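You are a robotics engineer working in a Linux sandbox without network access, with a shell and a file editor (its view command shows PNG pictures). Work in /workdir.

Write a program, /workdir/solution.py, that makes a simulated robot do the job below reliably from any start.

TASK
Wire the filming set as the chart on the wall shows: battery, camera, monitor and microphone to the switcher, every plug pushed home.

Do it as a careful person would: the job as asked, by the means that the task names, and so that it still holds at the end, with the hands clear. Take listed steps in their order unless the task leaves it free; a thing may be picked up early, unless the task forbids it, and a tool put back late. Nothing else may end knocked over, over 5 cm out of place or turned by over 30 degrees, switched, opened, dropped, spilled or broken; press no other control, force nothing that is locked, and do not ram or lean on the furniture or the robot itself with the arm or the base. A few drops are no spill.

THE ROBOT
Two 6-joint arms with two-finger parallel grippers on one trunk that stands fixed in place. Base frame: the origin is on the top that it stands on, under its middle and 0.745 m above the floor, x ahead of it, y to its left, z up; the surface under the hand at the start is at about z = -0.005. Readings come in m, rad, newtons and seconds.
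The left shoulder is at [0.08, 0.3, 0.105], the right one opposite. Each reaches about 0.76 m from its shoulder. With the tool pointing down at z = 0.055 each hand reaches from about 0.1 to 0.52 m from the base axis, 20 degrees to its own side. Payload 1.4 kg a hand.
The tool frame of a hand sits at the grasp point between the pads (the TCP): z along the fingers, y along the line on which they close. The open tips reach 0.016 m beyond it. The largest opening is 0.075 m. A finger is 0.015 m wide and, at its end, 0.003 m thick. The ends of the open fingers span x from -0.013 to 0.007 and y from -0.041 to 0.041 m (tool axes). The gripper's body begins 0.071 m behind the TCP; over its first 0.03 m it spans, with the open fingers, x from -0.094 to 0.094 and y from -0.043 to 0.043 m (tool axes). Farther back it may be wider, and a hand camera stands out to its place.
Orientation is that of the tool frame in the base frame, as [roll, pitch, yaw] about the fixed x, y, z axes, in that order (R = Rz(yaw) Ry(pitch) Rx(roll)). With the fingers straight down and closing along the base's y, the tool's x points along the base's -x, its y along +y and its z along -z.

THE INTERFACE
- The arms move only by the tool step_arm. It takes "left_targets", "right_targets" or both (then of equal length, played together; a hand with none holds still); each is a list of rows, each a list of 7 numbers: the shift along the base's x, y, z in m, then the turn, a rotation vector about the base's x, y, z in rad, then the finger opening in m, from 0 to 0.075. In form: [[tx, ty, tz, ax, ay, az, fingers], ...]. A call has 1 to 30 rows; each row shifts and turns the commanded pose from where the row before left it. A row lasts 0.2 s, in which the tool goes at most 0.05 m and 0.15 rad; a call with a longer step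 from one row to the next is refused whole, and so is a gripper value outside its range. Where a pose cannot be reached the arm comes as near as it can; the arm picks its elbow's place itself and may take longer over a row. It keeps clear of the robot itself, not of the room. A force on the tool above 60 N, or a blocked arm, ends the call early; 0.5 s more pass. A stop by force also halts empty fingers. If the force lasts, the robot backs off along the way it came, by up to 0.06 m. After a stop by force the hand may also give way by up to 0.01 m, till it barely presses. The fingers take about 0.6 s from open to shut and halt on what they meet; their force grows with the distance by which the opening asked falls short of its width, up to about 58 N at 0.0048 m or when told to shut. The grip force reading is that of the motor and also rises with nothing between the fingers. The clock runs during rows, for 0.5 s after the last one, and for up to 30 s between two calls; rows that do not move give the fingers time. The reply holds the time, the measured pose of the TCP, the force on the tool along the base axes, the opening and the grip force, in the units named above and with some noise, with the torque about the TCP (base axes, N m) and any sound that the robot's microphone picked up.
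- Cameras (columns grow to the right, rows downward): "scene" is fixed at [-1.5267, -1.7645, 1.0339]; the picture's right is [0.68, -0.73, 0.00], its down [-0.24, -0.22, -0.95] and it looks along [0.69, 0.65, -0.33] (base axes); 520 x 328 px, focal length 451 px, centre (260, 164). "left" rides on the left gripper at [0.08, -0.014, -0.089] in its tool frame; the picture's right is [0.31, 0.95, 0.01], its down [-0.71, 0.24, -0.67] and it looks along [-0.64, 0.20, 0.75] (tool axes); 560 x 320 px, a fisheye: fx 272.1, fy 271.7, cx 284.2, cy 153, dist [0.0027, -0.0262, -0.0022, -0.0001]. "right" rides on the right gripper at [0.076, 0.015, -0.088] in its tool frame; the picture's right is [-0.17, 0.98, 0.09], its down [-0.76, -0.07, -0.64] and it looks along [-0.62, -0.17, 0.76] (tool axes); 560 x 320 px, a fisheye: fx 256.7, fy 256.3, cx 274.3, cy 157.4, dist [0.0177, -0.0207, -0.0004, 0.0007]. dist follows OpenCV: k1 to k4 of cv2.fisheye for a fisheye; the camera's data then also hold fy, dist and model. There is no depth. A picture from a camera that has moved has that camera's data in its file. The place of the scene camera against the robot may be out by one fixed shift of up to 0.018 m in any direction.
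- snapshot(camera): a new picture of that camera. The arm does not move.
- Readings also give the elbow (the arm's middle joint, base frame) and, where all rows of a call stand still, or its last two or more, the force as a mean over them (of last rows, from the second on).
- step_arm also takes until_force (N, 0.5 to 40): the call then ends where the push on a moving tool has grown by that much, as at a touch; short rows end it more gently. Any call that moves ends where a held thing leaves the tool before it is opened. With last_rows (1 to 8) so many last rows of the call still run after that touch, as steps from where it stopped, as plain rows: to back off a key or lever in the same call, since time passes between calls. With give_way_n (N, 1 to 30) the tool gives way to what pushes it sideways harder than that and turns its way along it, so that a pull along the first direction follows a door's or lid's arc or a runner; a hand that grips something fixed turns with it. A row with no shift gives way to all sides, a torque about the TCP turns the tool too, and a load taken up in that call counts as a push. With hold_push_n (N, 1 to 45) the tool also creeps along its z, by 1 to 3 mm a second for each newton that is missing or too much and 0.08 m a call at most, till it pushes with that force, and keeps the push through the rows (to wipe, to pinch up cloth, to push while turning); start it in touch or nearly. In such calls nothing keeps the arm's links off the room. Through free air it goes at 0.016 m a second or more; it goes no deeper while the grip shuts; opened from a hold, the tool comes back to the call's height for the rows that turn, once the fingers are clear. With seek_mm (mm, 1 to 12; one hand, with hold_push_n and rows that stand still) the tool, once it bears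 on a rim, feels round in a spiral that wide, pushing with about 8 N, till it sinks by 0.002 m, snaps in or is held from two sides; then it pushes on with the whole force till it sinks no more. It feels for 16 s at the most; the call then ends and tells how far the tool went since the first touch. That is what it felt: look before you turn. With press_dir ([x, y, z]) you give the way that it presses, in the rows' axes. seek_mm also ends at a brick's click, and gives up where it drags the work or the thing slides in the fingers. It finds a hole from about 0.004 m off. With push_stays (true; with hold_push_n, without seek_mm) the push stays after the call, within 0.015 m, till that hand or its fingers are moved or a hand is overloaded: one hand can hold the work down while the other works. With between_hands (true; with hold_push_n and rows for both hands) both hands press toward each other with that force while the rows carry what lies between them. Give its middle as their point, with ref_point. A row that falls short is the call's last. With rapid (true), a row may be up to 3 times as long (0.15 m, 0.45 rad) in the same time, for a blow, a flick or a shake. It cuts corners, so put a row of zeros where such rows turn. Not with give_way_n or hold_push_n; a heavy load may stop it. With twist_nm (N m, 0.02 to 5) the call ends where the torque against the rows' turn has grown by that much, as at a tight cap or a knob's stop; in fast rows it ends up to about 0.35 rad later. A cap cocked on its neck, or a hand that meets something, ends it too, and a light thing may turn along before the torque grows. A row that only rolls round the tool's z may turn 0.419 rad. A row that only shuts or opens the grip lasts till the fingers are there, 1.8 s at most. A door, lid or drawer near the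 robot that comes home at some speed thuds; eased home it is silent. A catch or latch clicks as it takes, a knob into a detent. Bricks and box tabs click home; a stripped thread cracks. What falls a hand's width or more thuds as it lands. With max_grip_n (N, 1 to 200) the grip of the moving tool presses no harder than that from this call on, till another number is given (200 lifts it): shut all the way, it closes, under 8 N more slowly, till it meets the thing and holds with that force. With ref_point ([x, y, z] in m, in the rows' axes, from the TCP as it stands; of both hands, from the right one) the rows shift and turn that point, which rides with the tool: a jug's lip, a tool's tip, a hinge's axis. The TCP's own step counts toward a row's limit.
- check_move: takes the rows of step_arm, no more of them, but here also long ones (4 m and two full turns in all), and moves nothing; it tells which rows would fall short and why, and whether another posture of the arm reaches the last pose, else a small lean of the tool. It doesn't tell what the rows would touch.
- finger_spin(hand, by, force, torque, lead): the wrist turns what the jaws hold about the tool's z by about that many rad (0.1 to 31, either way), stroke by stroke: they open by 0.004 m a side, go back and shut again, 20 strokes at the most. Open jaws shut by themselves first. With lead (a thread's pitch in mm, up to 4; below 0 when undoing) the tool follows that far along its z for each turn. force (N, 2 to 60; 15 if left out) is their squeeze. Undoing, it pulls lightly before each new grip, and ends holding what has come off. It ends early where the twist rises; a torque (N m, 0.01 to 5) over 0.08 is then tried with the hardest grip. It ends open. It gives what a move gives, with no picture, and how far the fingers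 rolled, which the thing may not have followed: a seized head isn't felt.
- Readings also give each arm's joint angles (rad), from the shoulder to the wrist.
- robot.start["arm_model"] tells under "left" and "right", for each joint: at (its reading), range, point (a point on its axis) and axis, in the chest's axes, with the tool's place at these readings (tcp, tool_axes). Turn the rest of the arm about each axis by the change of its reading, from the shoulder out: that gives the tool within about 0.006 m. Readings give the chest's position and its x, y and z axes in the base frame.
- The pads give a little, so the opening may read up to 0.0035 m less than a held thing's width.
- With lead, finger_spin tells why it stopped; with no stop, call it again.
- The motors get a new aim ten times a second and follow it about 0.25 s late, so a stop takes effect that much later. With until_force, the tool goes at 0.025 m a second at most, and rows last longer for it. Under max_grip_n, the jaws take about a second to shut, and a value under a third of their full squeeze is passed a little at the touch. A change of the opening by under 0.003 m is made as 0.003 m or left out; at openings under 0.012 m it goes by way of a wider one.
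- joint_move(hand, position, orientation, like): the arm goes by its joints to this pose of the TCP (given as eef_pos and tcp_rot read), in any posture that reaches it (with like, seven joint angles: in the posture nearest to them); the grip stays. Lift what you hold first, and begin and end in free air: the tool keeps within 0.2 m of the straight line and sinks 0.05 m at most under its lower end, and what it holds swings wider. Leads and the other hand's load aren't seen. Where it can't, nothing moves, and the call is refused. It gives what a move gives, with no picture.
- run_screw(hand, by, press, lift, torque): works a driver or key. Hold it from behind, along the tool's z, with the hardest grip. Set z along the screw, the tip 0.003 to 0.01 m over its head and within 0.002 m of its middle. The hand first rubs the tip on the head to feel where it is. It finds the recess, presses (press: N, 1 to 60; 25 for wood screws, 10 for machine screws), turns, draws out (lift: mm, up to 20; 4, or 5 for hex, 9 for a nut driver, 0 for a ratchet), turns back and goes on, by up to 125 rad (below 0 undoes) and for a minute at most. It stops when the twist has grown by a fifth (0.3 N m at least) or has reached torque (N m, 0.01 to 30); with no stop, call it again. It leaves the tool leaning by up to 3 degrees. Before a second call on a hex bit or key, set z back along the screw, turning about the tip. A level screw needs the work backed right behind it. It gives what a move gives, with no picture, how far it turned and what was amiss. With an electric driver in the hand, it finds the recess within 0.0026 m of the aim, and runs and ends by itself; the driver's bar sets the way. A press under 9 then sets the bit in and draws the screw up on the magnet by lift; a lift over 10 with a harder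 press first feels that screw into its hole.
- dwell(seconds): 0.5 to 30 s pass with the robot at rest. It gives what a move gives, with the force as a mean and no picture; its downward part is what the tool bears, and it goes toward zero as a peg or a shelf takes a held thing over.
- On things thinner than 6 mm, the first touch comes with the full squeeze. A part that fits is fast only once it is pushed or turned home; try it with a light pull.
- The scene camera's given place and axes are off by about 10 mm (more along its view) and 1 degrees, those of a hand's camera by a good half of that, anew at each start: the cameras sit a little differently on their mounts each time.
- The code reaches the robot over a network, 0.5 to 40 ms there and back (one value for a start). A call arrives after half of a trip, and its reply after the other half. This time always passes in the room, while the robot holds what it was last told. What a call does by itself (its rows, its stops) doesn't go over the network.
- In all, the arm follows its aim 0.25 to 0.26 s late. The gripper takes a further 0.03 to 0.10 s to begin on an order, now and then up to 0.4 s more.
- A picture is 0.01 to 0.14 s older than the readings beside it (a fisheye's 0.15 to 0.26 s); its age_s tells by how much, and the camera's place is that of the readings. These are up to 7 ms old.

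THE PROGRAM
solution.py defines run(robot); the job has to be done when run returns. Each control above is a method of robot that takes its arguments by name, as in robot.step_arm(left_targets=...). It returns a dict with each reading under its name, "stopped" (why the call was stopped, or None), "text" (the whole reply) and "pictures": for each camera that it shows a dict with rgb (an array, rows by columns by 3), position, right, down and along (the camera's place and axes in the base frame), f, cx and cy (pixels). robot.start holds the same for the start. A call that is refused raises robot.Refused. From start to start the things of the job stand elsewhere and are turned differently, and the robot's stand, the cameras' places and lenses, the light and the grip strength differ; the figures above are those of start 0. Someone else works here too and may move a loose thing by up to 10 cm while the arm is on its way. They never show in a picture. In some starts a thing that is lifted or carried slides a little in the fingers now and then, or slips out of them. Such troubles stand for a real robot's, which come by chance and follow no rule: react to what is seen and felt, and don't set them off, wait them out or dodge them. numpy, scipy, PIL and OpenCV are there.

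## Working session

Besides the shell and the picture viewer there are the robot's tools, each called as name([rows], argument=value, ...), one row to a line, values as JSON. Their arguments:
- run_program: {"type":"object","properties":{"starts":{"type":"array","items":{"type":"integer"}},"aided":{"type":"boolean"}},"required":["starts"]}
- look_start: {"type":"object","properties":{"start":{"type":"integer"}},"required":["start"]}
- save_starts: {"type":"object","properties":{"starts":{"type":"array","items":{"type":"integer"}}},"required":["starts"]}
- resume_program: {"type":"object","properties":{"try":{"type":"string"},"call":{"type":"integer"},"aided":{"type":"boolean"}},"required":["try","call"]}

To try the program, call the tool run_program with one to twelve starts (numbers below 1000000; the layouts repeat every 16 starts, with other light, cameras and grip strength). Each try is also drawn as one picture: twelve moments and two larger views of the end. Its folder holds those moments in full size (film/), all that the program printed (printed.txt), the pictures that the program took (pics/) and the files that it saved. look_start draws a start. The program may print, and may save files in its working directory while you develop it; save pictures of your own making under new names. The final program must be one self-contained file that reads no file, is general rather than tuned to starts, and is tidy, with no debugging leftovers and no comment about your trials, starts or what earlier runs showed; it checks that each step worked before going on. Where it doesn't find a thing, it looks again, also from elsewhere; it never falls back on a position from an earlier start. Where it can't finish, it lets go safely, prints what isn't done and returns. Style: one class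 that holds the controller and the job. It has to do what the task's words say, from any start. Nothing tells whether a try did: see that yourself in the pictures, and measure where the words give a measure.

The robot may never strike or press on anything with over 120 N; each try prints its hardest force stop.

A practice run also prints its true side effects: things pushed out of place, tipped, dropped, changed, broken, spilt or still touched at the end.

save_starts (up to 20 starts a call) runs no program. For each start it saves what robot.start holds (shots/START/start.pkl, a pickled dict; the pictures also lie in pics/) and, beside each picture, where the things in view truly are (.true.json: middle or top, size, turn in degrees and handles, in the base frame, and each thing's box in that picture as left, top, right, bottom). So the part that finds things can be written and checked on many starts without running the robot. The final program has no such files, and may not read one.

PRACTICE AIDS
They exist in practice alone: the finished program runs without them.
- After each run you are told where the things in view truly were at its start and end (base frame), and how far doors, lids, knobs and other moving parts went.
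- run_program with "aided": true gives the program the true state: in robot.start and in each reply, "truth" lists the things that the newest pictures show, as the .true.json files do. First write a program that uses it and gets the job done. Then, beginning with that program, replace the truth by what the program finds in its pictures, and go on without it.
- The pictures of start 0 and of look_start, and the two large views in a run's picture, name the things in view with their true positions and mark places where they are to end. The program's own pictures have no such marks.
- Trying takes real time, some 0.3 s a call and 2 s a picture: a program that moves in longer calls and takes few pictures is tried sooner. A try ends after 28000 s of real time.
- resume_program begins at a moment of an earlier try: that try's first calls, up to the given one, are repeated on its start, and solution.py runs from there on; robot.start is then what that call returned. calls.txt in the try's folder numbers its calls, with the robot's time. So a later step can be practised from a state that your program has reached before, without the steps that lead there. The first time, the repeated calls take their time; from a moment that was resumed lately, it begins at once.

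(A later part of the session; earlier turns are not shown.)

run_program(starts=[72,74,75,76,78,79,81,82], aided=false)

```text
start 72: the program ran to its end; ended at 1039 s after 591 calls; force stops 0; side effects: none; picture: runs/045_start72/film.png
truly, at the start (base frame, m): yellow lead middle [0.246, -0.019, -0.003]; yellow plug middle [0.175, 0.201, 0.001], turned 20.0 degrees; yellow plug middle [0.256, -0.242, 0.001], turned 166.0 degrees; red lead middle [0.288, 0.039, -0.002]; red plug middle [0.26, 0.253, 0.0], turned 9.0 degrees; red plug middle [0.226, -0.153, 0.001], turned 138.0 degrees; white lead middle [0.305, -0.046, 0.0]; white plug middle [0.353, 0.168, 0.001], turned -21.0 degrees; white plug middle [0.309, -0.265, 0.001], turned 178.0 degrees; blue lead middle [0.359, 0.075, -0.003]; blue plug middle [0.313, 0.281, 0.0], turned 42.0 degrees; blue plug middle [0.392, -0.142, 0.0], turned -162.0 degrees; camera middle [0.439, 0.31, 0.07], turned -48.0 degrees; microphone middle [0.443, -0.328, 0.102], turned -147.0 degrees; battery middle [0.412, 0.442, 0.071], turned -52.0 degrees; monitor middle [0.487, -0.171, 0.094], turned -86.0 degrees
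truly, at the end (base frame, m): yellow lead middle [0.323, -0.178, 0.021]; yellow plug middle [0.41, -0.021, 0.037], turned -86.0 degrees; yellow plug middle [0.429, -0.326, 0.037], turned -87.0 degrees; red lead middle [0.276, 0.151, 0.014]; red plug middle [0.379, 0.242, 0.036], turned -87.0 degrees; red plug middle [0.393, 0.063, 0.036], turned -86.0 degrees; white lead middle [0.277, 0.236, 0.013]; white plug middle [0.376, 0.359, 0.036], turned -86.0 degrees; white plug middle [0.387, 0.148, 0.036], turned -86.0 degrees; blue lead middle [0.301, -0.07, 0.012]; blue plug middle [0.396, 0.02, 0.036], turned -85.0 degrees; blue plug middle [0.41, -0.177, 0.036], turned -85.0 degrees; small fountain tier middle [0.225, 0.513, 0.009], turned -138.0 degrees; large fountain tier middle [0.202, 0.641, 0.013], turned -57.0 degrees; battery middle [0.456, 0.365, 0.071], turned -86.0 degrees; camera middle [0.46, 0.251, 0.07], turned -82.0 degrees

start 74: the program ran to its end; ended at 918 s after 543 calls; force stops 0; side effects: none; picture: runs/045_start74/film.png
truly, at the start (base frame, m): yellow lead middle [0.178, 0.128, -0.001]; yellow plug middle [0.204, 0.354, 0.003], turned 0.0 degrees; yellow plug middle [0.194, -0.099, 0.003], turned 177.0 degrees; red lead middle [0.185, -0.005, 0.001]; red plug middle [0.261, 0.122, 0.002], turned -92.0 degrees; red plug middle [0.205, -0.211, 0.002], turned 178.0 degrees; white lead middle [0.331, -0.075, -0.001]; white plug middle [0.371, 0.141, 0.003], turned -9.0 degrees; white plug middle [0.27, -0.286, 0.003], turned 165.0 degrees; blue lead middle [0.299, 0.105, -0.001]; blue plug middle [0.305, 0.324, 0.002], turned -22.0 degrees; blue plug middle [0.303, -0.116, 0.002], turned 179.0 degrees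; battery middle [0.449, 0.377, 0.07], turned -71.0 degrees; camera middle [0.472, 0.198, 0.069], turned -97.0 degrees; microphone middle [0.416, -0.408, 0.101], turned -130.0 degrees; monitor middle [0.449, -0.231, 0.093], turned -94.0 degrees
truly, at the end (base frame, m): yellow lead middle [0.294, -0.219, 0.023]; yellow plug middle [0.398, -0.07, 0.037], turned -94.0 degrees; yellow plug middle [0.372, -0.382, 0.037], turned -95.0 degrees; red lead middle [0.277, -0.113, 0.015]; red plug middle [0.39, -0.027, 0.037], turned -96.0 degrees; red plug middle [0.375, -0.226, 0.037], turned -94.0 degrees; white lead middle [0.307, 0.215, 0.017]; white plug middle [0.415, 0.318, 0.038], turned -93.0 degrees; white plug middle [0.4, 0.096, 0.036], turned -93.0 degrees; blue lead middle [0.304, 0.128, 0.012]; blue plug middle [0.399, 0.208, 0.037], turned -102.0 degrees; blue plug middle [0.394, 0.013, 0.037], turned -93.0 degrees; small fountain tier middle [0.391, 0.479, 0.011], turned -58.0 degrees; microphone middle [0.44, -0.388, 0.101], turned -94.0 degrees; large fountain tier middle [0.301, 0.627, 0.014], turned -99.0 degrees; battery middle [0.494, 0.313, 0.07], turned -94.0 degrees

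start 75: the program ran to its end; ended at 1032 s after 610 calls; force stops 0; side effects: none; picture: runs/045_start75/film.png
truly, at the start (base frame, m): yellow lead middle [0.224, 0.036, -0.003]; yellow plug middle [0.203, 0.245, 0.001], turned 39.0 degrees; yellow plug middle [0.119, -0.16, 0.001], turned 146.0 degrees; red lead middle [0.339, 0.058, -0.003]; red plug middle [0.3, 0.274, 0.0], turned 22.0 degrees; red plug middle [0.344, -0.163, 0.0], turned -179.0 degrees; white lead middle [0.245, -0.041, -0.003]; white plug middle [0.313, 0.17, 0.001], turned -16.0 degrees; white plug middle [0.18, -0.252, 0.001], turned 159.0 degrees; blue lead middle [0.319, -0.104, -0.001]; blue plug middle [0.384, 0.102, 0.0], turned -16.0 degrees; blue plug middle [0.293, -0.318, 0.0], turned -167.0 degrees; battery middle [0.511, 0.313, 0.069], turned -96.0 degrees; microphone middle [0.375, -0.408, 0.099], turned -85.0 degrees; monitor middle [0.447, -0.264, 0.092], turned -99.0 degrees; camera middle [0.489, 0.159, 0.068], turned -90.0 degrees
truly, at the end (base frame, m): yellow lead middle [0.292, -0.236, 0.024]; yellow plug middle [0.403, -0.093, 0.036], turned -99.0 degrees; yellow plug middle [0.362, -0.407, 0.036], turned -99.0 degrees; red lead middle [0.317, 0.079, 0.013]; red plug middle [0.436, 0.16, 0.035], turned -98.0 degrees; red plug middle [0.406, -0.011, 0.036], turned -95.0 degrees; white lead middle [0.328, 0.208, 0.014]; white plug middle [0.435, 0.32, 0.035], turned -95.0 degrees; white plug middle [0.42, 0.072, 0.036], turned -100.0 degrees; blue lead middle [0.293, -0.117, 0.015]; blue plug middle [0.4, -0.051, 0.035], turned -100.0 degrees; blue plug middle [0.375, -0.253, 0.035], turned -99.0 degrees; small fountain tier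 middle [0.38, 0.491, 0.009], turned -149.0 degrees; microphone middle [0.429, -0.417, 0.099], turned -99.0 degrees; monitor middle [0.452, -0.265, 0.092], turned -99.0 degrees; large fountain tier middle [0.338, 0.632, 0.013], turned -51.0 degrees

start 76: the program ran to its end; ended at 1140 s after 638 calls; force stops 0; side effects: none; picture: runs/045_start76/film.png
truly, at the start (base frame, m): yellow lead middle [0.241, -0.091, -0.002]; yellow plug middle [0.195, 0.128, 0.002], turned 31.0 degrees; yellow plug middle [0.228, -0.316, 0.002], turned -170.0 degrees; red lead middle [0.321, 0.06, 0.001]; red plug middle [0.268, 0.267, 0.001], turned 30.0 degrees; red plug middle [0.327, -0.151, 0.003], turned 172.0 degrees; white lead middle [0.348, -0.087, 0.001]; white plug middle [0.316, 0.121, 0.003], turned -6.0 degrees; white plug middle [0.408, -0.295, 0.002], turned 176.0 degrees; blue lead middle [0.362, 0.059, -0.002]; blue plug middle [0.355, 0.269, 0.001], turned 16.0 degrees; blue plug middle [0.394, -0.121, 0.001], turned -146.0 degrees; battery middle [0.357, 0.38, 0.068], turned -90.0 degrees; camera middle [0.434, 0.249, 0.067], turned -87.0 degrees; microphone middle [0.542, -0.329, 0.099], turned -107.0 degrees; monitor middle [0.537, -0.168, 0.091], turned -80.0 degrees
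truly, at the end (base frame, m): yellow lead middle [0.384, -0.184, 0.019]; yellow plug middle [0.453, -0.023, 0.036], turned -80.0 degrees; yellow plug middle [0.502, -0.325, 0.036], turned -81.0 degrees; red lead middle [0.306, 0.132, 0.015]; red plug middle [0.4, 0.23, 0.035], turned -85.0 degrees; red plug middle [0.43, 0.056, 0.037], turned -81.0 degrees; white lead middle [0.287, 0.225, 0.018]; white plug middle [0.357, 0.35, 0.036], turned -78.0 degrees; white plug middle [0.417, 0.136, 0.036], turned -82.0 degrees; blue lead middle [0.357, -0.107, 0.011]; blue plug middle [0.436, 0.016, 0.035], turned -80.0 degrees; blue plug middle [0.468, -0.18, 0.036], turned -80.0 degrees; battery middle [0.432, 0.363, 0.068], turned -80.0 degrees; fountain crown middle [0.431, 0.536, 0.009], turned -36.0 degrees; camera middle [0.477, 0.241, 0.067], turned -81.0 degrees; medium fountain tier middle [0.375, 0.688, 0.012], turned -49.0 degrees

start 78: the program ran to its end; ended at 966 s after 568 calls; force stops 0; side effects: none; picture: runs/045_start78/film.png
truly, at the start (base frame, m): yellow lead middle [0.179, -0.108, 0.0]; yellow plug middle [0.298, -0.301, 0.004], turned -163.0 degrees; red lead middle [0.244, 0.123, 0.0]; red plug middle [0.179, 0.332, 0.004], turned 15.0 degrees; red plug middle [0.325, -0.083, 0.004], turned -164.0 degrees; white lead middle [0.36, -0.057, 0.002]; white plug middle [0.277, 0.147, 0.004], turned 21.0 degrees; white plug middle [0.426, -0.267, 0.004], turned -166.0 degrees; blue lead middle [0.319, 0.105, 0.0]; blue plug middle [0.275, 0.322, 0.004], turned 11.0 degrees; blue plug middle [0.35, -0.114, 0.004], turned -175.0 degrees; camera middle [0.437, 0.281, 0.073], turned -75.0 degrees; battery middle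 [0.391, 0.4, 0.074], turned -79.0 degrees; monitor middle [0.522, -0.153, 0.097], turned -80.0 degrees; microphone middle [0.531, -0.324, 0.105], turned -48.0 degrees; small fountain tier middle [0.309, 0.525, 0.012], turned -42.0 degrees
truly, at the end (base frame, m): yellow lead middle [0.368, -0.179, 0.027]; yellow plug middle [0.43, -0.006, 0.04], turned -80.0 degrees; yellow plug middle [0.485, -0.322, 0.04], turned -80.0 degrees; red lead middle [0.324, -0.077, 0.016]; red plug middle [0.412, 0.033, 0.04], turned -79.0 degrees; red plug middle [0.447, -0.166, 0.039], turned -81.0 degrees; white lead middle [0.251, 0.25, 0.017]; white plug middle [0.312, 0.383, 0.04], turned -80.0 degrees; white plug middle [0.391, 0.159, 0.039], turned -77.0 degrees; blue lead middle [0.283, 0.152, 0.016]; blue plug middle [0.37, 0.272, 0.04], turned -78.0 degrees; blue plug middle [0.405, 0.075, 0.039], turned -79.0 degrees; battery middle [0.391, 0.4, 0.074], turned -78.0 degrees; small fountain tier middle [0.309, 0.525, 0.012], turned -42.0 degrees; large fountain tier middle [0.209, 0.625, 0.016], turned -99.0 degrees; camera middle [0.449, 0.287, 0.073], turned -80.0 degrees

start 79: the program ran to its end; ended at 741 s after 442 calls; force stops 0; side effects: none; picture: runs/045_start79/film.png
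truly, at the start (base frame, m): yellow lead middle [0.113, -0.038, -0.004]; yellow plug middle [0.229, -0.218, 0.0], turned -130.0 degrees; red lead middle [0.236, 0.125, -0.004]; red plug middle [0.219, 0.346, -0.001], turned 4.0 degrees; red plug middle [0.252, -0.096, -0.001], turned -176.0 degrees; white lead middle [0.247, 0.018, -0.002]; white plug middle [0.268, 0.228, 0.0], turned -23.0 degrees; white plug middle [0.314, -0.19, 0.0], turned -149.0 degrees; blue lead middle [0.366, -0.056, -0.004]; blue plug middle [0.379, 0.159, -0.001], turned -17.0 degrees; blue plug middle [0.402, -0.271, -0.001], turned 176.0 degrees; battery middle [0.373, 0.344, 0.069], turned -21.0 degrees; camera middle [0.49, 0.238, 0.068], turned -94.0 degrees; monitor middle [0.495, -0.197, 0.092], turned -91.0 degrees; microphone middle [0.484, -0.379, 0.1], turned -105.0 degrees; small fountain tier middle [0.288, 0.488, 0.008], turned -88.0 degrees
truly, at the end (base frame, m): yellow lead middle [0.334, -0.189, 0.022]; yellow plug middle [0.431, -0.039, 0.036], turned -90.0 degrees; yellow plug middle [0.428, -0.347, 0.035], turned -91.0 degrees; red lead middle [0.313, -0.089, 0.012]; red plug middle [0.42, 0.003, 0.035], turned -91.0 degrees; red plug middle [0.419, -0.196, 0.035], turned -90.0 degrees; white lead middle [0.318, 0.249, 0.014]; white plug middle [0.423, 0.357, 0.035], turned -89.0 degrees; white plug middle [0.422, 0.13, 0.035], turned -90.0 degrees; blue lead middle [0.312, 0.138, 0.011]; blue plug middle [0.411, 0.242, 0.035], turned -92.0 degrees; blue plug middle [0.421, 0.046, 0.035], turned -92.0 degrees; small fountain tier middle [0.288, 0.488, 0.008], turned -88.0 degrees; large fountain tier middle [0.253, 0.67, 0.012], turned -120.0 degrees; fountain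 crown middle [0.433, 0.518, 0.007], turned -124.0 degrees; battery middle [0.504, 0.357, 0.069], turned -90.0 degrees

start 81: the program ran to its end; ended at 943 s after 548 calls; force stops 0; side effects: none; picture: runs/045_start81/film.png
truly, at the start (base frame, m): yellow lead middle [0.181, -0.127, 0.0]; yellow plug middle [0.157, 0.101, 0.003], turned 23.0 degrees; yellow plug middle [0.184, -0.358, 0.003], turned 175.0 degrees; red lead middle [0.311, -0.185, 0.002]; red plug middle [0.351, 0.021, 0.003], turned -27.0 degrees; red plug middle [0.295, -0.388, 0.003], turned 165.0 degrees; white lead middle [0.23, -0.224, 0.0]; white plug middle [0.232, -0.007, 0.003], turned -14.0 degrees; white plug middle [0.208, -0.438, 0.003], turned 158.0 degrees; blue lead middle [0.31, -0.051, 0.0]; blue plug middle [0.297, 0.168, 0.003], turned 11.0 degrees; blue plug middle [0.342, -0.269, 0.004], turned -164.0 degrees; battery middle [0.421, 0.296, 0.072], turned -85.0 degrees; monitor middle [0.436, -0.314, 0.095], turned -93.0 degrees; fountain crown middle [0.385, 0.392, 0.011], turned -83.0 degrees; camera middle [0.45, 0.133, 0.071], turned -69.0 degrees
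truly, at the end (base frame, m): yellow lead middle [0.274, -0.286, 0.019]; yellow plug middle [0.38, -0.151, 0.039], turned -93.0 degrees; yellow plug middle [0.365, -0.439, 0.038], turned -93.0 degrees; red lead middle [0.27, -0.203, 0.015]; red plug middle [0.372, -0.108, 0.038], turned -94.0 degrees; red plug middle [0.362, -0.31, 0.038], turned -93.0 degrees; white lead middle [0.287, 0.148, 0.019]; white plug middle [0.393, 0.266, 0.038], turned -93.0 degrees; white plug middle [0.379, 0.016, 0.038], turned -94.0 degrees; blue lead middle [0.266, 0.024, 0.015]; blue plug middle [0.373, 0.107, 0.038], turned -95.0 degrees; blue plug middle [0.375, -0.067, 0.038], turned -93.0 degrees; small fountain tier middle [0.277, 0.394, 0.012], turned -71.0 degrees; large fountain tier middle [0.278, 0.526, 0.015], turned -87.0 degrees; fountain crown middle [0.385, 0.392, 0.011], turned -83.0 degrees; microphone middle [0.433, -0.442, 0.103], turned -93.0 degrees

start 82: the program ran to its end; ended at 1256 s after 665 calls; force stops 0; side effects: none; picture: runs/045_start82/film.png
truly, at the start (base frame, m): yellow lead middle [0.177, -0.107, 0.001]; yellow plug middle [0.162, -0.336, 0.005], turned 178.0 degrees; red lead middle [0.191, 0.093, 0.001]; red plug middle [0.214, -0.124, 0.004], turned -163.0 degrees; white lead middle [0.353, 0.064, 0.002]; white plug middle [0.244, 0.248, 0.005], turned 51.0 degrees; white plug middle [0.39, -0.15, 0.005], turned -179.0 degrees; blue lead middle [0.327, 0.069, 0.001]; blue plug middle [0.299, 0.284, 0.004], turned 22.0 degrees; blue plug middle [0.296, -0.145, 0.004], turned 172.0 degrees; battery middle [0.438, 0.36, 0.071], turned -106.0 degrees; monitor middle [0.475, -0.222, 0.094], turned -90.0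 degrees; camera middle [0.454, 0.21, 0.07], turned -83.0 degrees; microphone middle [0.422, -0.374, 0.102], turned -97.0 degrees; small fountain tier middle [0.318, 0.437, 0.013], turned -57.0 degrees; switcher middle [0.466, 0.005, 0.037], turned -88.0 degrees
truly, at the end (base frame, m): yellow lead middle [0.326, -0.215, 0.032]; yellow plug middle [0.414, -0.054, 0.039], turned 91.0 degrees; yellow plug middle [0.415, -0.374, 0.039], turned 90.0 degrees; red lead middle [0.299, -0.121, 0.017]; red plug middle [0.404, -0.013, 0.039], turned -91.0 degrees; red plug middle [0.405, -0.222, 0.039], turned -89.0 degrees; white lead middle [0.302, 0.207, 0.019]; white plug middle [0.403, 0.323, 0.039], turned -89.0 degrees; white plug middle [0.404, 0.109, 0.039], turned -89.0 degrees; blue lead middle [0.305, 0.147, 0.016]; blue plug middle [0.403, 0.217, 0.038], turned -90.0 degrees; blue plug middle [0.404, 0.027, 0.038], turned -89.0 degrees; small fountain tier middle [0.318, 0.437, 0.013], turned -57.0 degrees; battery middle [0.479, 0.323, 0.071], turned -90.0 degrees; large fountain tier middle [0.258, 0.67, 0.016], turned -128.0 degrees; microphone middle [0.482, -0.374, 0.102], turned -90.0 degrees
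```

```bash
cd /workdir; grep -l "Not done" runs/045*/printed.txt; cat dev/odd.sh; dev/odd.sh 045 | cut -c1-190 | head -90
```

```text
#!/bin/bash
# the odd events of a batch
for d in /workdir/runs/$1_start*; do echo "== ${d##*start} $(grep -c '^DO' $d/log.txt) $(tail -1 $d/log.txt)"; grep -E "STUCK|PRESS_HOME|thud|pop|NO SETTLE|Trace|after|NOWAYOUT|body" $d/log.txt | sed -E 's/ sight1\[[^]]*\]//g; s/ +/ /g' | cut -c1-150; done
== 72 15 END seated 8 calls 591 pics 110 t 1039 real 1537
== 74 12 END seated 8 calls 543 pics 94 t 918 real 1480
 after [0.5 -11.0 -10.3] true 
 after [-13.0 -11.4 -8.2] true 
== 75 19 END seated 8 calls 610 pics 120 t 1032 real 1520
== 76 17 END seated 8 calls 638 pics 131 t 1140 real 1792
 after [0.2 8.7 -6.5] true 
 after [-11.9 8.7 -5.7] true 
== 78 16 END seated 8 calls 568 pics 101 t 966 real 1473
== 79 11 END seated 8 calls 442 pics 78 t 740 real 1131
== 81 14 END seated 8 calls 548 pics 102 t 943 real 1419
== 82 15 END seated 8 calls 665 pics 134 t 1256 real 1838
```

View /workdir/runs/045_start82/film.png

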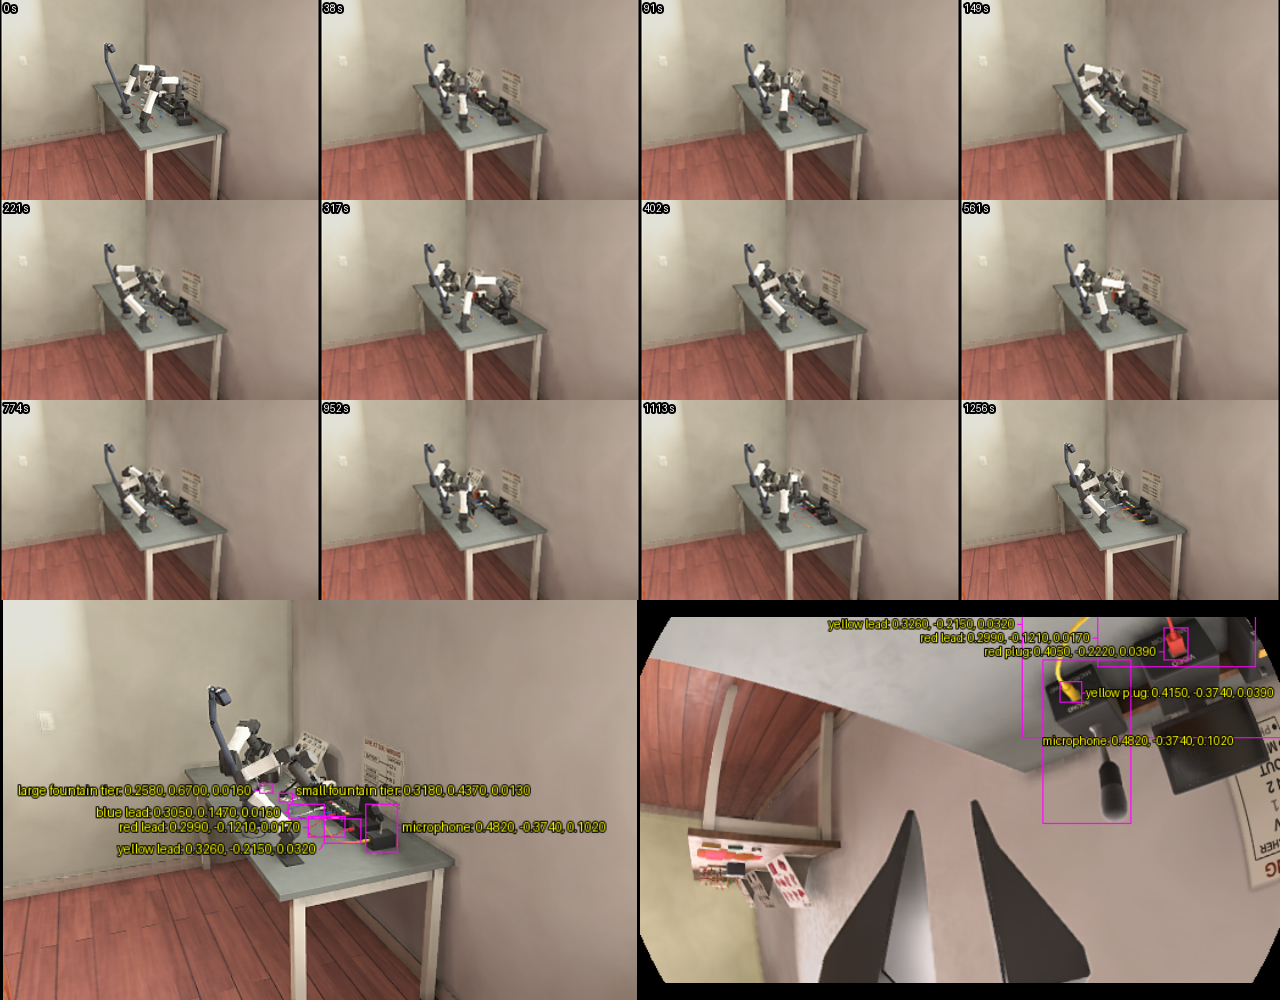

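run_program(starts=[83,84,85,86,87,96,109,153], aided=false)

```text
start 83: the program ran to its end; ended at 1029 s after 601 calls; force stops 0; side effects: none; picture: runs/046_start83/film.png
truly, at the start (base frame, m): yellow lead middle [0.239, 0.066, -0.006]; yellow plug middle [0.201, 0.285, -0.002], turned 39.0 degrees; yellow plug middle [0.233, -0.165, -0.002], turned -179.0 degrees; red lead middle [0.258, 0.171, -0.006]; red plug middle [0.254, 0.392, -0.002], turned 1.0 degrees; red plug middle [0.262, -0.05, -0.002], turned -179.0 degrees; white lead middle [0.334, -0.065, -0.006]; white plug middle [0.31, 0.149, -0.002], turned 26.0 degrees; white plug middle [0.313, -0.282, -0.002], turned -177.0 degrees; blue lead middle [0.377, 0.032, -0.006]; blue plug middle [0.359, 0.251, -0.002], turned 3.0 degrees; blue plug middle [0.396, -0.188, -0.002], turned -173.0 degrees; camera middle [0.471, 0.242, 0.065], turned -87.0 degrees; monitor middle [0.498, -0.175, 0.089], turned -86.0 degrees; microphone middle [0.464, -0.351, 0.097], turned -82.0 degrees; battery middle [0.4, 0.395, 0.066], turned -103.0 degrees
truly, at the end (base frame, m): yellow lead middle [0.34, -0.174, 0.014]; yellow plug middle [0.424, -0.015, 0.033], turned -86.0 degrees; yellow plug middle [0.441, -0.323, 0.033], turned -86.0 degrees; red lead middle [0.316, 0.184, 0.008]; red plug middle [0.396, 0.236, 0.032], turned -87.0 degrees; red plug middle [0.407, 0.066, 0.031], turned -85.0 degrees; white lead middle [0.32, 0.197, 0.011]; white plug middle [0.389, 0.343, 0.033], turned -84.0 degrees; white plug middle [0.402, 0.148, 0.033], turned -83.0 degrees; blue lead middle [0.35, -0.029, 0.023]; blue plug middle [0.411, 0.026, 0.033], turned -88.0 degrees;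 blue plug middle [0.425, -0.179, 0.033], turned -88.0 degrees; battery middle [0.466, 0.349, 0.066], turned -86.0 degrees; fountain crown middle [0.422, 0.511, 0.005], turned -96.0 degrees; camera middle [0.473, 0.242, 0.065], turned -86.0 degrees; microphone middle [0.51, -0.319, 0.097], turned -86.0 degrees

start 84: the program ran to its end; ended at 1008 s after 557 calls; force stops 0; side effects: none; picture: runs/046_start84/film.png
truly, at the start (base frame, m): yellow lead middle [0.138, 0.087, -0.002]; yellow plug middle [0.22, 0.293, 0.002], turned -20.0 degrees; yellow plug middle [0.157, -0.132, 0.002], turned -154.0 degrees; red lead middle [0.299, 0.083, -0.002]; red plug middle [0.346, 0.298, 0.001], turned -2.0 degrees; red plug middle [0.229, -0.127, 0.001], turned 159.0 degrees; white lead middle [0.248, -0.116, -0.001]; white plug middle [0.257, -0.337, 0.001], turned -180.0 degrees; blue lead middle [0.317, 0.001, -0.002]; blue plug middle [0.417, 0.182, 0.001], turned -49.0 degrees; blue plug middle [0.319, -0.213, 0.001], turned -169.0 degrees; battery middle [0.47, 0.348, 0.069], turned -147.0 degrees; microphone middle [0.375, -0.394, 0.099], turned -95.0 degrees; monitor middle [0.44, -0.258, 0.092], turned -100.0 degrees; camera middle [0.506, 0.182, 0.068], turned -90.0 degrees; small fountain tier middle [0.38, 0.447, 0.01], turned -59.0 degrees
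truly, at the end (base frame, m): yellow lead middle [0.284, -0.224, 0.022]; yellow plug middle [0.401, -0.088, 0.036], turned -101.0 degrees; yellow plug middle [0.346, -0.397, 0.036], turned -100.0 degrees; red lead middle [0.308, 0.117, 0.014]; red plug middle [0.411, 0.172, 0.036], turned -99.0 degrees; red plug middle [0.407, -0.006, 0.035], turned -101.0 degrees; white lead middle [0.327, 0.199, 0.018]; white plug middle [0.438, 0.303, 0.036], turned -99.0 degrees; white plug middle [0.423, 0.075, 0.035], turned -100.0 degrees; blue lead middle [0.278, -0.121, 0.012]; blue plug middle [0.399, -0.046, 0.035], turned -101.0 degrees; blue plug middle [0.363, -0.244, 0.036], turned -101.0 degrees; microphone middle [0.414, -0.408, 0.099], turned -99.0 degrees; small fountain tier middle [0.38, 0.447, 0.01], turned -59.0 degrees; monitor middle [0.44, -0.258, 0.092], turned -100.0 degrees; battery middle [0.514, 0.291, 0.069], turned -99.0 degrees

start 85: the program ran to its end; ended at 1035 s after 588 calls; force stops 0; side effects: none; picture: runs/046_start85/film.png
truly, at the start (base frame, m): yellow lead middle [0.214, 0.097, -0.007]; yellow plug middle [0.2, 0.325, -0.003], turned -2.0 degrees; yellow plug middle [0.268, -0.128, -0.003], turned -164.0 degrees; red lead middle [0.267, 0.202, -0.007]; red plug middle [0.251, 0.414, -0.004], turned -35.0 degrees; red plug middle [0.28, -0.018, -0.004], turned -177.0 degrees; white lead middle [0.322, 0.05, -0.007]; white plug middle [0.307, 0.269, -0.003], turned 4.0 degrees; white plug middle [0.34, -0.171, -0.003], turned -175.0 degrees; blue lead middle [0.343, 0.132, -0.006]; blue plug middle [0.305, 0.345, -0.004], turned -11.0 degrees; blue plug middle [0.404, -0.08, -0.004], turned -172.0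 degrees; microphone middle [0.513, -0.226, 0.096], turned -111.0 degrees; switcher middle [0.497, 0.153, 0.03], turned -83.0 degrees; camera middle [0.449, 0.358, 0.064], turned -90.0 degrees; monitor middle [0.523, -0.07, 0.088], turned -83.0 degrees
truly, at the end (base frame, m): yellow lead middle [0.36, -0.092, 0.016]; yellow plug middle [0.443, 0.062, 0.032], turned -83.0 degrees; yellow plug middle [0.476, -0.229, 0.032], turned -84.0 degrees; red lead middle [0.306, 0.223, 0.012]; red plug middle [0.399, 0.347, 0.032], turned -87.0 degrees; red plug middle [0.423, 0.144, 0.032], turned -83.0 degrees; white lead middle [0.301, 0.341, 0.008]; white plug middle [0.387, 0.468, 0.032], turned -83.0 degrees; white plug middle [0.414, 0.227, 0.032], turned -83.0 degrees; blue lead middle [0.331, -0.002, 0.01]; blue plug middle [0.427, 0.103, 0.031], turned -86.0 degrees; blue plug middle [0.449, -0.078, 0.031], turned -83.0 degrees; camera middle [0.478, 0.355, 0.064], turned -84.0 degrees; battery middle [0.464, 0.478, 0.065], turned -83.0 degrees

start 86: the program ran to its end; ended at 1032 s after 600 calls; force stops 0; side effects: none; picture: runs/046_start86/film.png
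truly, at the start (base frame, m): yellow lead middle [0.181, 0.025, -0.005]; yellow plug middle [0.144, 0.25, -0.001], turned 27.0 degrees; yellow plug middle [0.152, -0.203, -0.001], turned 170.0 degrees; red lead middle [0.282, 0.116, -0.005]; red plug middle [0.231, 0.326, -0.002], turned 26.0 degrees; red plug middle [0.25, -0.094, -0.002], turned 167.0 degrees; white lead middle [0.388, -0.055, -0.005]; white plug middle [0.429, 0.159, -0.001], turned -16.0 degrees; white plug middle [0.341, -0.262, -0.001], turned 158.0 degrees; blue lead middle [0.369, 0.13, -0.003]; blue plug middle [0.349, 0.342, -0.002], turned -24.0 degrees; blue plug middle [0.377, -0.088, 0.001], turned 170.0 degrees; camera middle [0.502, 0.28, 0.068], turned -96.0 degrees; microphone middle [0.462, -0.332, 0.101], turned -93.0 degrees; battery middle [0.533, 0.409, 0.069], turned -74.0 degrees; monitor middle [0.472, -0.172, 0.093], turned -103.0 degrees
truly, at the end (base frame, m): yellow lead middle [0.329, -0.144, 0.022]; yellow plug middle [0.433, 0.01, 0.035], turned -96.0 degrees; yellow plug middle [0.397, -0.319, 0.035], turned -97.0 degrees; red lead middle [0.314, -0.031, 0.011]; red plug middle [0.428, 0.054, 0.035], turned -96.0 degrees; red plug middle [0.402, -0.167, 0.034], turned -100.0 degrees; white lead middle [0.358, 0.306, 0.013]; white plug middle [0.468, 0.398, 0.035], turned -97.0 degrees; white plug middle [0.443, 0.182, 0.034], turned -96.0 degrees; blue lead middle [0.336, 0.197, 0.011]; blue plug middle [0.455, 0.286, 0.035], turned -97.0 degrees; blue plug middle [0.433, 0.097, 0.034], turned -96.0 degrees; small fountain tier middle [0.356, 0.583, 0.006], turned -144.0 degrees; microphone middle [0.467, -0.327, 0.101], turned -96.0 degrees; monitor middle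 [0.483, -0.178, 0.093], turned -97.0 degrees; camera middle [0.535, 0.276, 0.068], turned -96.0 degrees

start 87: the program ran to its end; ended at 1064 s after 613 calls; force stops 0; side effects: none; picture: runs/046_start87/film.png
truly, at the start (base frame, m): yellow lead middle [0.192, -0.009, 0.0]; yellow plug middle [0.145, -0.229, 0.004], turned 177.0 degrees; red lead middle [0.346, -0.013, 0.001]; red plug middle [0.29, 0.151, 0.004], turned -17.0 degrees; red plug middle [0.409, -0.202, 0.004], turned 167.0 degrees; white lead middle [0.281, -0.137, 0.001]; white plug middle [0.305, 0.078, 0.005], turned -15.0 degrees; white plug middle [0.294, -0.357, 0.004], turned -178.0 degrees; blue lead middle [0.328, -0.027, 0.002]; blue plug middle [0.335, 0.175, 0.004], turned 22.0 degrees; blue plug middle [0.328, -0.244, 0.004], turned -173.0 degrees; battery middle [0.41, 0.288, 0.071], turned -85.0 degrees; monitor middle [0.507, -0.263, 0.094], turned -87.0 degrees; camera middle [0.471, 0.163, 0.07], turned -93.0 degrees; small fountain tier middle [0.345, 0.403, 0.013], turned -98.0 degrees; microphone middle [0.463, -0.446, 0.102], turned -44.0 degrees
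truly, at the end (base frame, m): yellow lead middle [0.353, -0.264, 0.025]; yellow plug middle [0.436, -0.109, 0.039], turned -87.0 degrees; yellow plug middle [0.453, -0.419, 0.039], turned -87.0 degrees; red lead middle [0.314, 0.074, 0.018]; red plug middle [0.411, 0.155, 0.038], turned -91.0 degrees; red plug middle [0.421, -0.027, 0.039], turned -90.0 degrees; white lead middle [0.307, 0.163, 0.017]; white plug middle [0.405, 0.275, 0.038], turned -87.0 degrees; blue lead middle [0.33, -0.165, 0.015]; blue plug middle [0.424, -0.069, 0.038], turned -85.0 degrees; blue plug middle [0.435, -0.267, 0.038], turned -88.0 degrees; small fountain tier middle [0.345, 0.403, 0.013], turned -98.0 degrees; large fountain tier middle [0.238, 0.599, 0.016], turned -34.0 degrees; battery middle [0.482, 0.279, 0.071], turned -87.0 degrees; fountain crown middle [0.467, 0.446, 0.011], turned -91.0 degrees; microphone middle [0.521, -0.416, 0.102], turned -87.0 degrees

start 96: the program ran to its end; ended at 1270 s after 695 calls; force stops 1, the hardest at 71 N; side effects: none; picture: runs/046_start96/film.png
truly, at the start (base frame, m): yellow lead middle [0.171, 0.062, -0.002]; yellow plug middle [0.241, 0.282, 0.002], turned -22.0 degrees; yellow plug middle [0.135, -0.167, 0.002], turned 176.0 degrees; red lead middle [0.306, 0.125, -0.002]; red plug middle [0.378, 0.334, 0.001], turned -30.0 degrees; red plug middle [0.228, -0.082, 0.001], turned 159.0 degrees; white lead middle [0.269, -0.071, -0.001]; white plug middle [0.306, 0.147, 0.002], turned -11.0 degrees; white plug middle [0.211, -0.284, 0.002], turned 158.0 degrees; blue lead middle [0.357, 0.002, -0.002]; blue plug middle [0.434, 0.208, 0.001], turned -16.0 degrees; blue plug middle [0.321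, -0.215, 0.001], turned 179.0 degrees; battery middle [0.521, 0.34, 0.072], turned -63.0 degrees; monitor middle [0.437, -0.236, 0.095], turned -101.0 degrees; microphone middle [0.372, -0.368, 0.104], turned -115.0 degrees; camera middle [0.519, 0.186, 0.071], turned -96.0 degrees
truly, at the end (base frame, m): yellow lead middle [0.293, -0.2, 0.024]; yellow plug middle [0.404, -0.059, 0.038], turned -103.0 degrees; yellow plug middle [0.354, -0.375, 0.038], turned -102.0 degrees; red lead middle [0.373, 0.076, 0.034]; red plug middle [0.454, 0.202, 0.037], turned -98.0 degrees; red plug middle [0.415, 0.027, 0.037], turned 76.0 degrees; white lead middle [0.35, 0.235, 0.02]; white plug middle [0.477, 0.318, 0.037], turned 82.0 degrees; white plug middle [0.436, 0.11, 0.038], turned 76.0 degrees; blue lead middle [0.291, -0.104, 0.019]; blue plug middle [0.403, -0.016, 0.037], turned -100.0 degrees; blue plug middle [0.367, -0.253, 0.037], turned -101.0 degrees; microphone middle [0.422, -0.388, 0.104], turned -101.0 degrees; monitor middle [0.446, -0.269, 0.095], turned -101.0 degrees; large fountain tier middle [0.367, 0.617, 0.013], turned -118.0 degrees; small fountain tier middle [0.478, 0.444, 0.01], turned -100.0 degrees

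start 109: the program ran to its end; ended at 892 s after 532 calls; force stops 0; side effects: none; picture: runs/046_start109/film.png
truly, at the start (base frame, m): yellow lead middle [0.203, -0.177, -0.005]; yellow plug middle [0.137, 0.046, -0.001], turned 19.0 degrees; yellow plug middle [0.255, -0.404, -0.001], turned -163.0 degrees; red lead middle [0.216, -0.046, -0.004]; red plug middle [0.237, 0.175, -0.002], turned 0.0 degrees; red plug middle [0.182, -0.266, -0.002], turned 170.0 degrees; white lead middle [0.305, -0.019, -0.005]; white plug middle [0.351, 0.199, -0.001], turned -8.0 degrees; white plug middle [0.247, -0.232, -0.001], turned 167.0 degrees; blue lead middle [0.339, 0.066, -0.004]; blue plug middle [0.348, 0.283, -0.002], turned -33.0 degrees; blue plug middle [0.33, -0.155, -0.002], turned 164.0 degrees; battery middle [0.522, 0.318, 0.07], turned -130.0 degrees; monitor middle [0.431, -0.277, 0.095], turned -97.0 degrees; camera middle [0.502, 0.159, 0.069], turned -99.0 degrees; microphone middle [0.377, -0.451, 0.103], turned -158.0 degrees
truly, at the end (base frame, m): yellow lead middle [0.277, -0.236, 0.026]; yellow plug middle [0.395, -0.094, 0.036], turned -99.0 degrees; yellow plug middle [0.341, -0.413, 0.036], turned -99.0 degrees; red lead middle [0.269, -0.135, 0.012]; red plug middle [0.392, -0.049, 0.035], turned -100.0 degrees; red plug middle [0.349, -0.266, 0.035], turned -98.0 degrees; white lead middle [0.328, 0.204, 0.015]; white plug middle [0.449, 0.289, 0.036], turned -99.0 degrees; white plug middle [0.414, 0.081, 0.035], turned -100.0 degrees; blue lead middle [0.305, 0.087, 0.012]; blue plug middle [0.429, 0.172, 0.035], turned -101.0 degrees; blue plug middle [0.399, -0.006, 0.035], turned -98.0 degrees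; small fountain tier middle [0.34, 0.455, 0.007], turned -157.0 degrees; microphone middle [0.411, -0.425, 0.103], turned -99.0 degrees; monitor middle [0.431, -0.277, 0.095], turned -97.0 degrees; large fountain tier middle [0.366, 0.651, 0.011], turned -53.0 degrees

start 153: the program ran to its end; ended at 1278 s after 721 calls; force stops 1, the hardest at 65 N; side effects: none; picture: runs/046_start153/film.png
truly, at the start (base frame, m): yellow lead middle [0.139, -0.156, -0.005]; yellow plug middle [0.159, 0.059, -0.001], turned -29.0 degrees; yellow plug middle [0.144, -0.38, -0.001], turned 168.0 degrees; red lead middle [0.235, 0.113, -0.005]; red plug middle [0.273, 0.316, -0.001], turned -22.0 degrees; red plug middle [0.184, -0.069, -0.001], turned 111.0 degrees; white lead middle [0.261, -0.009, -0.004]; white plug middle [0.303, 0.207, -0.001], turned -14.0 degrees; white plug middle [0.25, -0.231, -0.001], turned 178.0 degrees; blue lead middle [0.317, -0.018, -0.005]; blue plug middle [0.402, 0.186, -0.001], turned -27.0 degrees; blue plug middle [0.273, -0.235, -0.001], turned 173.0 degrees; battery middle [0.512, 0.287, 0.071], turned -65.0 degrees; monitor middle [0.392, -0.303, 0.095], turned -105.0 degrees; small fountain tier middle [0.448, 0.389, 0.008], turned -82.0 degrees; microphone middle [0.299, -0.421, 0.104], turned -157.0 degrees
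truly, at the end (base frame, m): yellow lead middle [0.229, -0.265, 0.026]; yellow plug middle [0.364, -0.135, 0.036], turned 74.0 degrees; yellow plug middle [0.279, -0.434, 0.036], turned -102.0 degrees; red lead middle [0.286, 0.07, 0.011]; red plug middle [0.404, 0.138, 0.035], turned -99.0 degrees; red plug middle [0.376, -0.047, 0.036], turned -106.0 degrees; white lead middle [0.333, 0.183, 0.013]; white plug middle [0.46, 0.272, 0.036], turned -102.0 degrees; white plug middle [0.399, 0.037, 0.036], turned -105.0 degrees; blue lead middle [0.236, -0.156, 0.01]; blue plug middle [0.364, -0.09, 0.035], turned -106.0 degrees; blue plug middle [0.312, -0.282, 0.035], turned -103.0 degrees; microphone middle [0.35, -0.449, 0.104], turned -102.0 degrees; monitor middle [0.393, -0.303, 0.095], turned -105.0 degrees; small fountain tier middle [0.448, 0.389, 0.008], turned -82.0 degrees; large fountain tier middle [0.459, 0.529, 0.011], turned -130.0 degrees
```

```bash
cd /workdir; grep -l "Not done" runs/046*/printed.txt; dev/odd.sh 046 | cut -c1-190 | head -60; for s in 96 153; do grep -n -i -B4 -A3 "force" runs/046_start$s/log.txt | sed -E 's/ +/ /g' | cut -c1-200 | head -24; done
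```

```text
== 109 13 END seated 8 calls 532 pics 89 t 892 real 1364
== 153 18 END seated 8 calls 721 pics 130 t 1278 real 2046
 after [1.1 -10.0 -6.9] true 
 after [-12.3 -9.9 -4.6] true 
 after [0.3 9.9 -4.3] true 
 after [-15.3 11.7 -2.5] true 
== 83 17 END seated 8 calls 601 pics 105 t 1029 real 1631
 after [26.0 -0.6 -1.8] true 
 after [25.5 -1.0 1.3] true 
== 84 17 END seated 8 calls 557 pics 110 t 1008 real 1456
== 85 16 END seated 8 calls 588 pics 97 t 1035 real 1630
 after [5.6 -0.1 -0.1] true 
 after [5.2 -0.7 0.2] true 
== 86 11 END seated 8 calls 600 pics 107 t 1032 real 1690
 after [28.9 -1.4 -3.1] true 
 after [28.7 -1.7 0.4] true 
 ==> STUCK
 PRESS_HOME #102 ('microphone', 'SOUND') True shut[12.2]
== 87 17 END seated 8 calls 613 pics 105 t 1064 real 1669
== 96 17 END seated 8 calls 695 pics 125 t 1270 real 2091
 after [0.2 -18.5 -15.7] true 
 after [-9.7 -19.2 -12.6] true 
 PRESS_HOME #120 ('monitor', 'VIDEO') False shut[19.4]
94- NO TRAVEL #115 right [171 -370 146] [240 -108 145] <56 7 89 104 -21 135> at [171 -370 146] look_at
95- LF mon3
96- search #118 w[270 38]<-71>1.00
97- ! 647 None stopped in row 8 (right hand): the arm was blocked; the commanded pose is now the measured ['push', 'push', 'press', 'press']
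98: ! 648 None stopped in row 10 (right hand): the force on the tool passed its limit at 71 N (the readin ['push', 'push', 'press', 'press']
99- sight1[0.8 -1.1 -1.1] push 38[73.2 -71.8 -1.8]F[-8 -4 8]
100- PRESS_HOME #120 ('monitor', 'VIDEO') False shut[19.4]
101- NO TRAVEL #120 right [344 -251 71] [209 -226 145] <43 -20 112 99 -26 115> at [344 -251 71] look_at
41- search #61 b[197 52]<70>1.00
42-DO call 284 #61 t535 right blue [197 52] <70> way <0 37> ('switcher', 'OUT') cost 0.7
43- take True [0.6 -0.1 -0.7] shut[20.0] <0 37>[39]
44- ! 323 None stopped in row 9 (right hand): the arm was blocked; the commanded pose is now the measured ['push', 'push', 'press', 'press']
45: ! 324 None stopped in row 10 (right hand): the force on the tool passed its limit at 65 N (the readin ['push', 'push', 'press', 'press']
46- #62 q0.65 sight1[-0.7 1.7 -0.1] #63 q0.62[2.6 -0.1 1.6]<0 2> push 38[-7.4 -17.7 -6.9]F[-0 -1 0]
47- after sight1[-0.6 10.0 0.1] sight1[-0.5 -0.0 0.1] [1.1 -10.0 -6.9] true 
48- after sight1[2.0 9.8 0.2] sight1[-0.3 0.1 0.1] [-12.3 -9.9 -4.6] true 
```

```bash
cd /workdir; sed -n '84,112p' runs/046_start96/log.txt | sed -E 's/ +/ /g' | cut -c1-220; echo; grep -n -B3 "after" runs/046_start{153,96}/log.txt runs/045_start7[46]/log.txt | grep -v after | sed -E 's/ +/ /g; s/runs.04._start//; s/.log.txt//' | cut -c1-200; echo; tail -22 runs/046_start86/log.txt | sed -E 's/ +/ /g' | cut -c1-200
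```

```text
DO call 580 #112 t1071 right white [283 -16] <-75> way <-180 32> lay [200 60]<-122> cost 7.1
 take True [4.4 4.5 3.1] shut[12.6] <-171 32>[23] CL0.61
 NO TRAVEL #113 right [282 -17 55] [200 60 22] <73 8 118 23 -8 13> at [214 37 21] lay_down
 NO TRAVEL #113 right [214 37 21] [284 -12 47] <47 8 111 43 26 -53> at [269 9 53] lay_down
 NO TRAVEL #113 right [269 9 53] [200 60 22] <73 8 118 23 -8 13> at [212 37 16] lay_down
 NO TRAVEL #113 right [212 37 16] [284 -12 47] <47 8 111 43 26 -53> at [271 11 55] lay_down
 ==> -
 search #114 w[270 37]<-71>0.99
 NO TRAVEL #114 right [221 -99 120] [209 -224 145] <44 -19 112 100 -26 116> at [221 -99 120] look_at
 NO TRAVEL #115 right [171 -370 146] [145 -466 145] <-80 -14 108 97 27 -113> at [171 -370 146] look_at
 NO TRAVEL #115 right [171 -370 146] [240 -108 145] <56 7 89 104 -21 135> at [171 -370 146] look_at
 LF mon3
 search #118 w[270 38]<-71>1.00
 ! 647 None stopped in row 8 (right hand): the arm was blocked; the commanded pose is now the measured ['push', 'push', 'press', 'press']
 ! 648 None stopped in row 10 (right hand): the force on the tool passed its limit at 71 N (the readin ['push', 'push', 'press', 'press']
 sight1[0.8 -1.1 -1.1] push 38[73.2 -71.8 -1.8]F[-8 -4 8]
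 PRESS_HOME #120 ('monitor', 'VIDEO') False shut[19.4]
 NO TRAVEL #120 right [344 -251 71] [209 -226 145] <43 -20 112 99 -26 115> at [344 -251 71] look_at
 LF mon1
 search #122 w[269 35]<-86>1.00
DO call 656 #122 t1210 left white [269 35] <-86> way <0 37> ('switcher', '12 V') cost 0.7
 take True [-1.8 0.4 4.9] shut[12.6] <0 37>[32]
 ! 691 snap None ['push', 'push', 'press', 'press']
 #123 q0.58 sight1[-0.1 -1.1 3.2] #124 q0.53[-5.7 0.4 2.3]<0 1> push SNAP 24[9.8 0.7 0.3]F[-15 -2 -1]
 ==> SEATED
END seated 8 calls 695 pics 125 t 1270 real 2091

153-44- ! 323 None stopped in row 9 (right hand): the arm was blocked; the commanded pose is now the measured ['push', 'push', 'press', 'press']
153-45- ! 324 None stopped in row 10 (right hand): the force on the tool passed its limit at 65 N (the readin ['push', 'push', 'press', 'press']
153-46- #62 q0.65 sight1[-0.7 1.7 -0.1] #63 q0.62[2.6 -0.1 1.6]<0 2> push 38[-7.4 -17.7 -6.9]F[-0 -1 0]
--
153-62- ! 438 None stopped in row 7 (left hand): the arm was blocked; the commanded pose is now the measured ['push', 'push', 'press', 'press']
153-63- ! 439 None stopped in row 11 (left hand): the arm was blocked; the commanded pose is now the measured ['push', 'push', 'press', 'press']
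153-64- #78 q0.68 sight1[-0.0 -1.1 0.1] #79 q0.67[1.4 0.6 0.4]<-0 1> push 30[-2.8 12.8 -4.7]F[-1 0 0]
--
96-23- ! 203 None stopped in row 10 (right hand): the arm was blocked; the commanded pose is now the measure ['push', 'push', 'press', 'press']
96-24- ! 204 None stopped in row 11 (right hand): the arm was blocked; the commanded pose is now the measure ['push', 'push', 'press', 'press']
96-25- #43 q0.60 sight1[-0.0 0.7 0.3] #44 q0.57[1.9 -0.3 -0.2]<0 2> push 38[-0.9 -22.2 -14.0]F[-1 -1 -0]
--
74-48- ! 386 None stopped in row 9 (right hand): the arm was blocked; the commanded pose is now the measured ['push', 'push', 'press', 'press']
74-49- ! 387 None stopped in row 11 (right hand): the arm was blocked; the commanded pose is now the measure ['push', 'push', 'press', 'press']
74-50- #70 q0.69 sight1[0.8 0.2 -0.3] #71 q0.67[1.8 -0.2 1.0]<0 4> push 34[-8.9 -15.8 -10.1]F[0 -0 1]
--
76-85- ! 608 None stopped in row 8 (left hand): the arm was blocked; the commanded pose is now the measured ['push', 'push', 'press', 'press']
76-86- ! 609 None stopped in row 11 (left hand): the arm was blocked; the commanded pose is now the measured ['push', 'push', 'press', 'press']
76-87- #125 q0.62 sight1[0.3 -0.6 0.7] #126 q0.61[1.3 0.3 -0.1]<-1 4> push 34[-3.5 11.3 -6.1]F[1 -0 1]

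DO call 450 #95 t808 right yellow [325 -225] <-38> way <0 37> ('microphone', 'SOUND') cost 0.6
 take True [-0.8 -0.1 -0.3] shut[11.9] <0 37>[32]
 ! 488 None stopped in row 15 (right hand): the arm was blocked; the commanded pose is now the measure ['push', 'push', 'press', 'press']
 ! 489 None stopped in row 20 (right hand): the arm was blocked; the commanded pose is now the measure ['push', 'push', 'press', 'press']
 #96 q0.63 sight1[0.5 -0.0 -0.6] #97 q0.62[4.0 0.5 0.3]<0 3> push 22[32.9 7.5 -2.1]F[1 0 -3]
 after sight1[-33.1 1.6 -0.6] sight1[4.2 -0.1 0.3] [28.9 -1.4 -3.1] true 
 after sight1[-23.7 1.9 1.0] sight1[2.1 -0.2 0.2] [28.7 -1.7 0.4] true 
 ! 513 None stopped in row 7 (right hand): the arm was blocked; the commanded pose is now the measured ['push', 'push', 'press', 'press']
 ! 514 None stopped in row 11 (right hand): the arm was blocked; the commanded pose is now the measure ['push', 'push', 'press', 'press']
 ! 515 None stopped in row 11 (right hand): the arm was blocked; the commanded pose is now the measure ['push', 'push', 'press', 'press']
 push 20[42.4 3.9 -2.0]F[-24 0 9]
 ==> STUCK
 ! 545 snap None ['push', 'push', 'press', 'press']
 push SNAP 24[15.8 0.4 3.5]F[-7 1 -8]
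 PRESS_HOME #102 ('microphone', 'SOUND') True shut[12.2]
 search #104 y[161 26]<99>0.99
DO call 553 #104 t972 right yellow [161 26] <99> way <0 37> ('switcher', 'MIC') cost 0.9
 take True [-1.8 0.1 3.3] shut[12.2] <0 37>[32]
 ! 596 snap None ['push', 'push', 'press', 'press']
 #105 q0.57 sight1[0.3 -0.1 0.2] #106 q0.57[-0.4 0.7 1.0]<1 3> push SNAP 20[37.3 -4.0 -0.3]F[-18 1 -1]
 ==> SEATED
END seated 8 calls 600 pics 107 t 1032 real 1690
```

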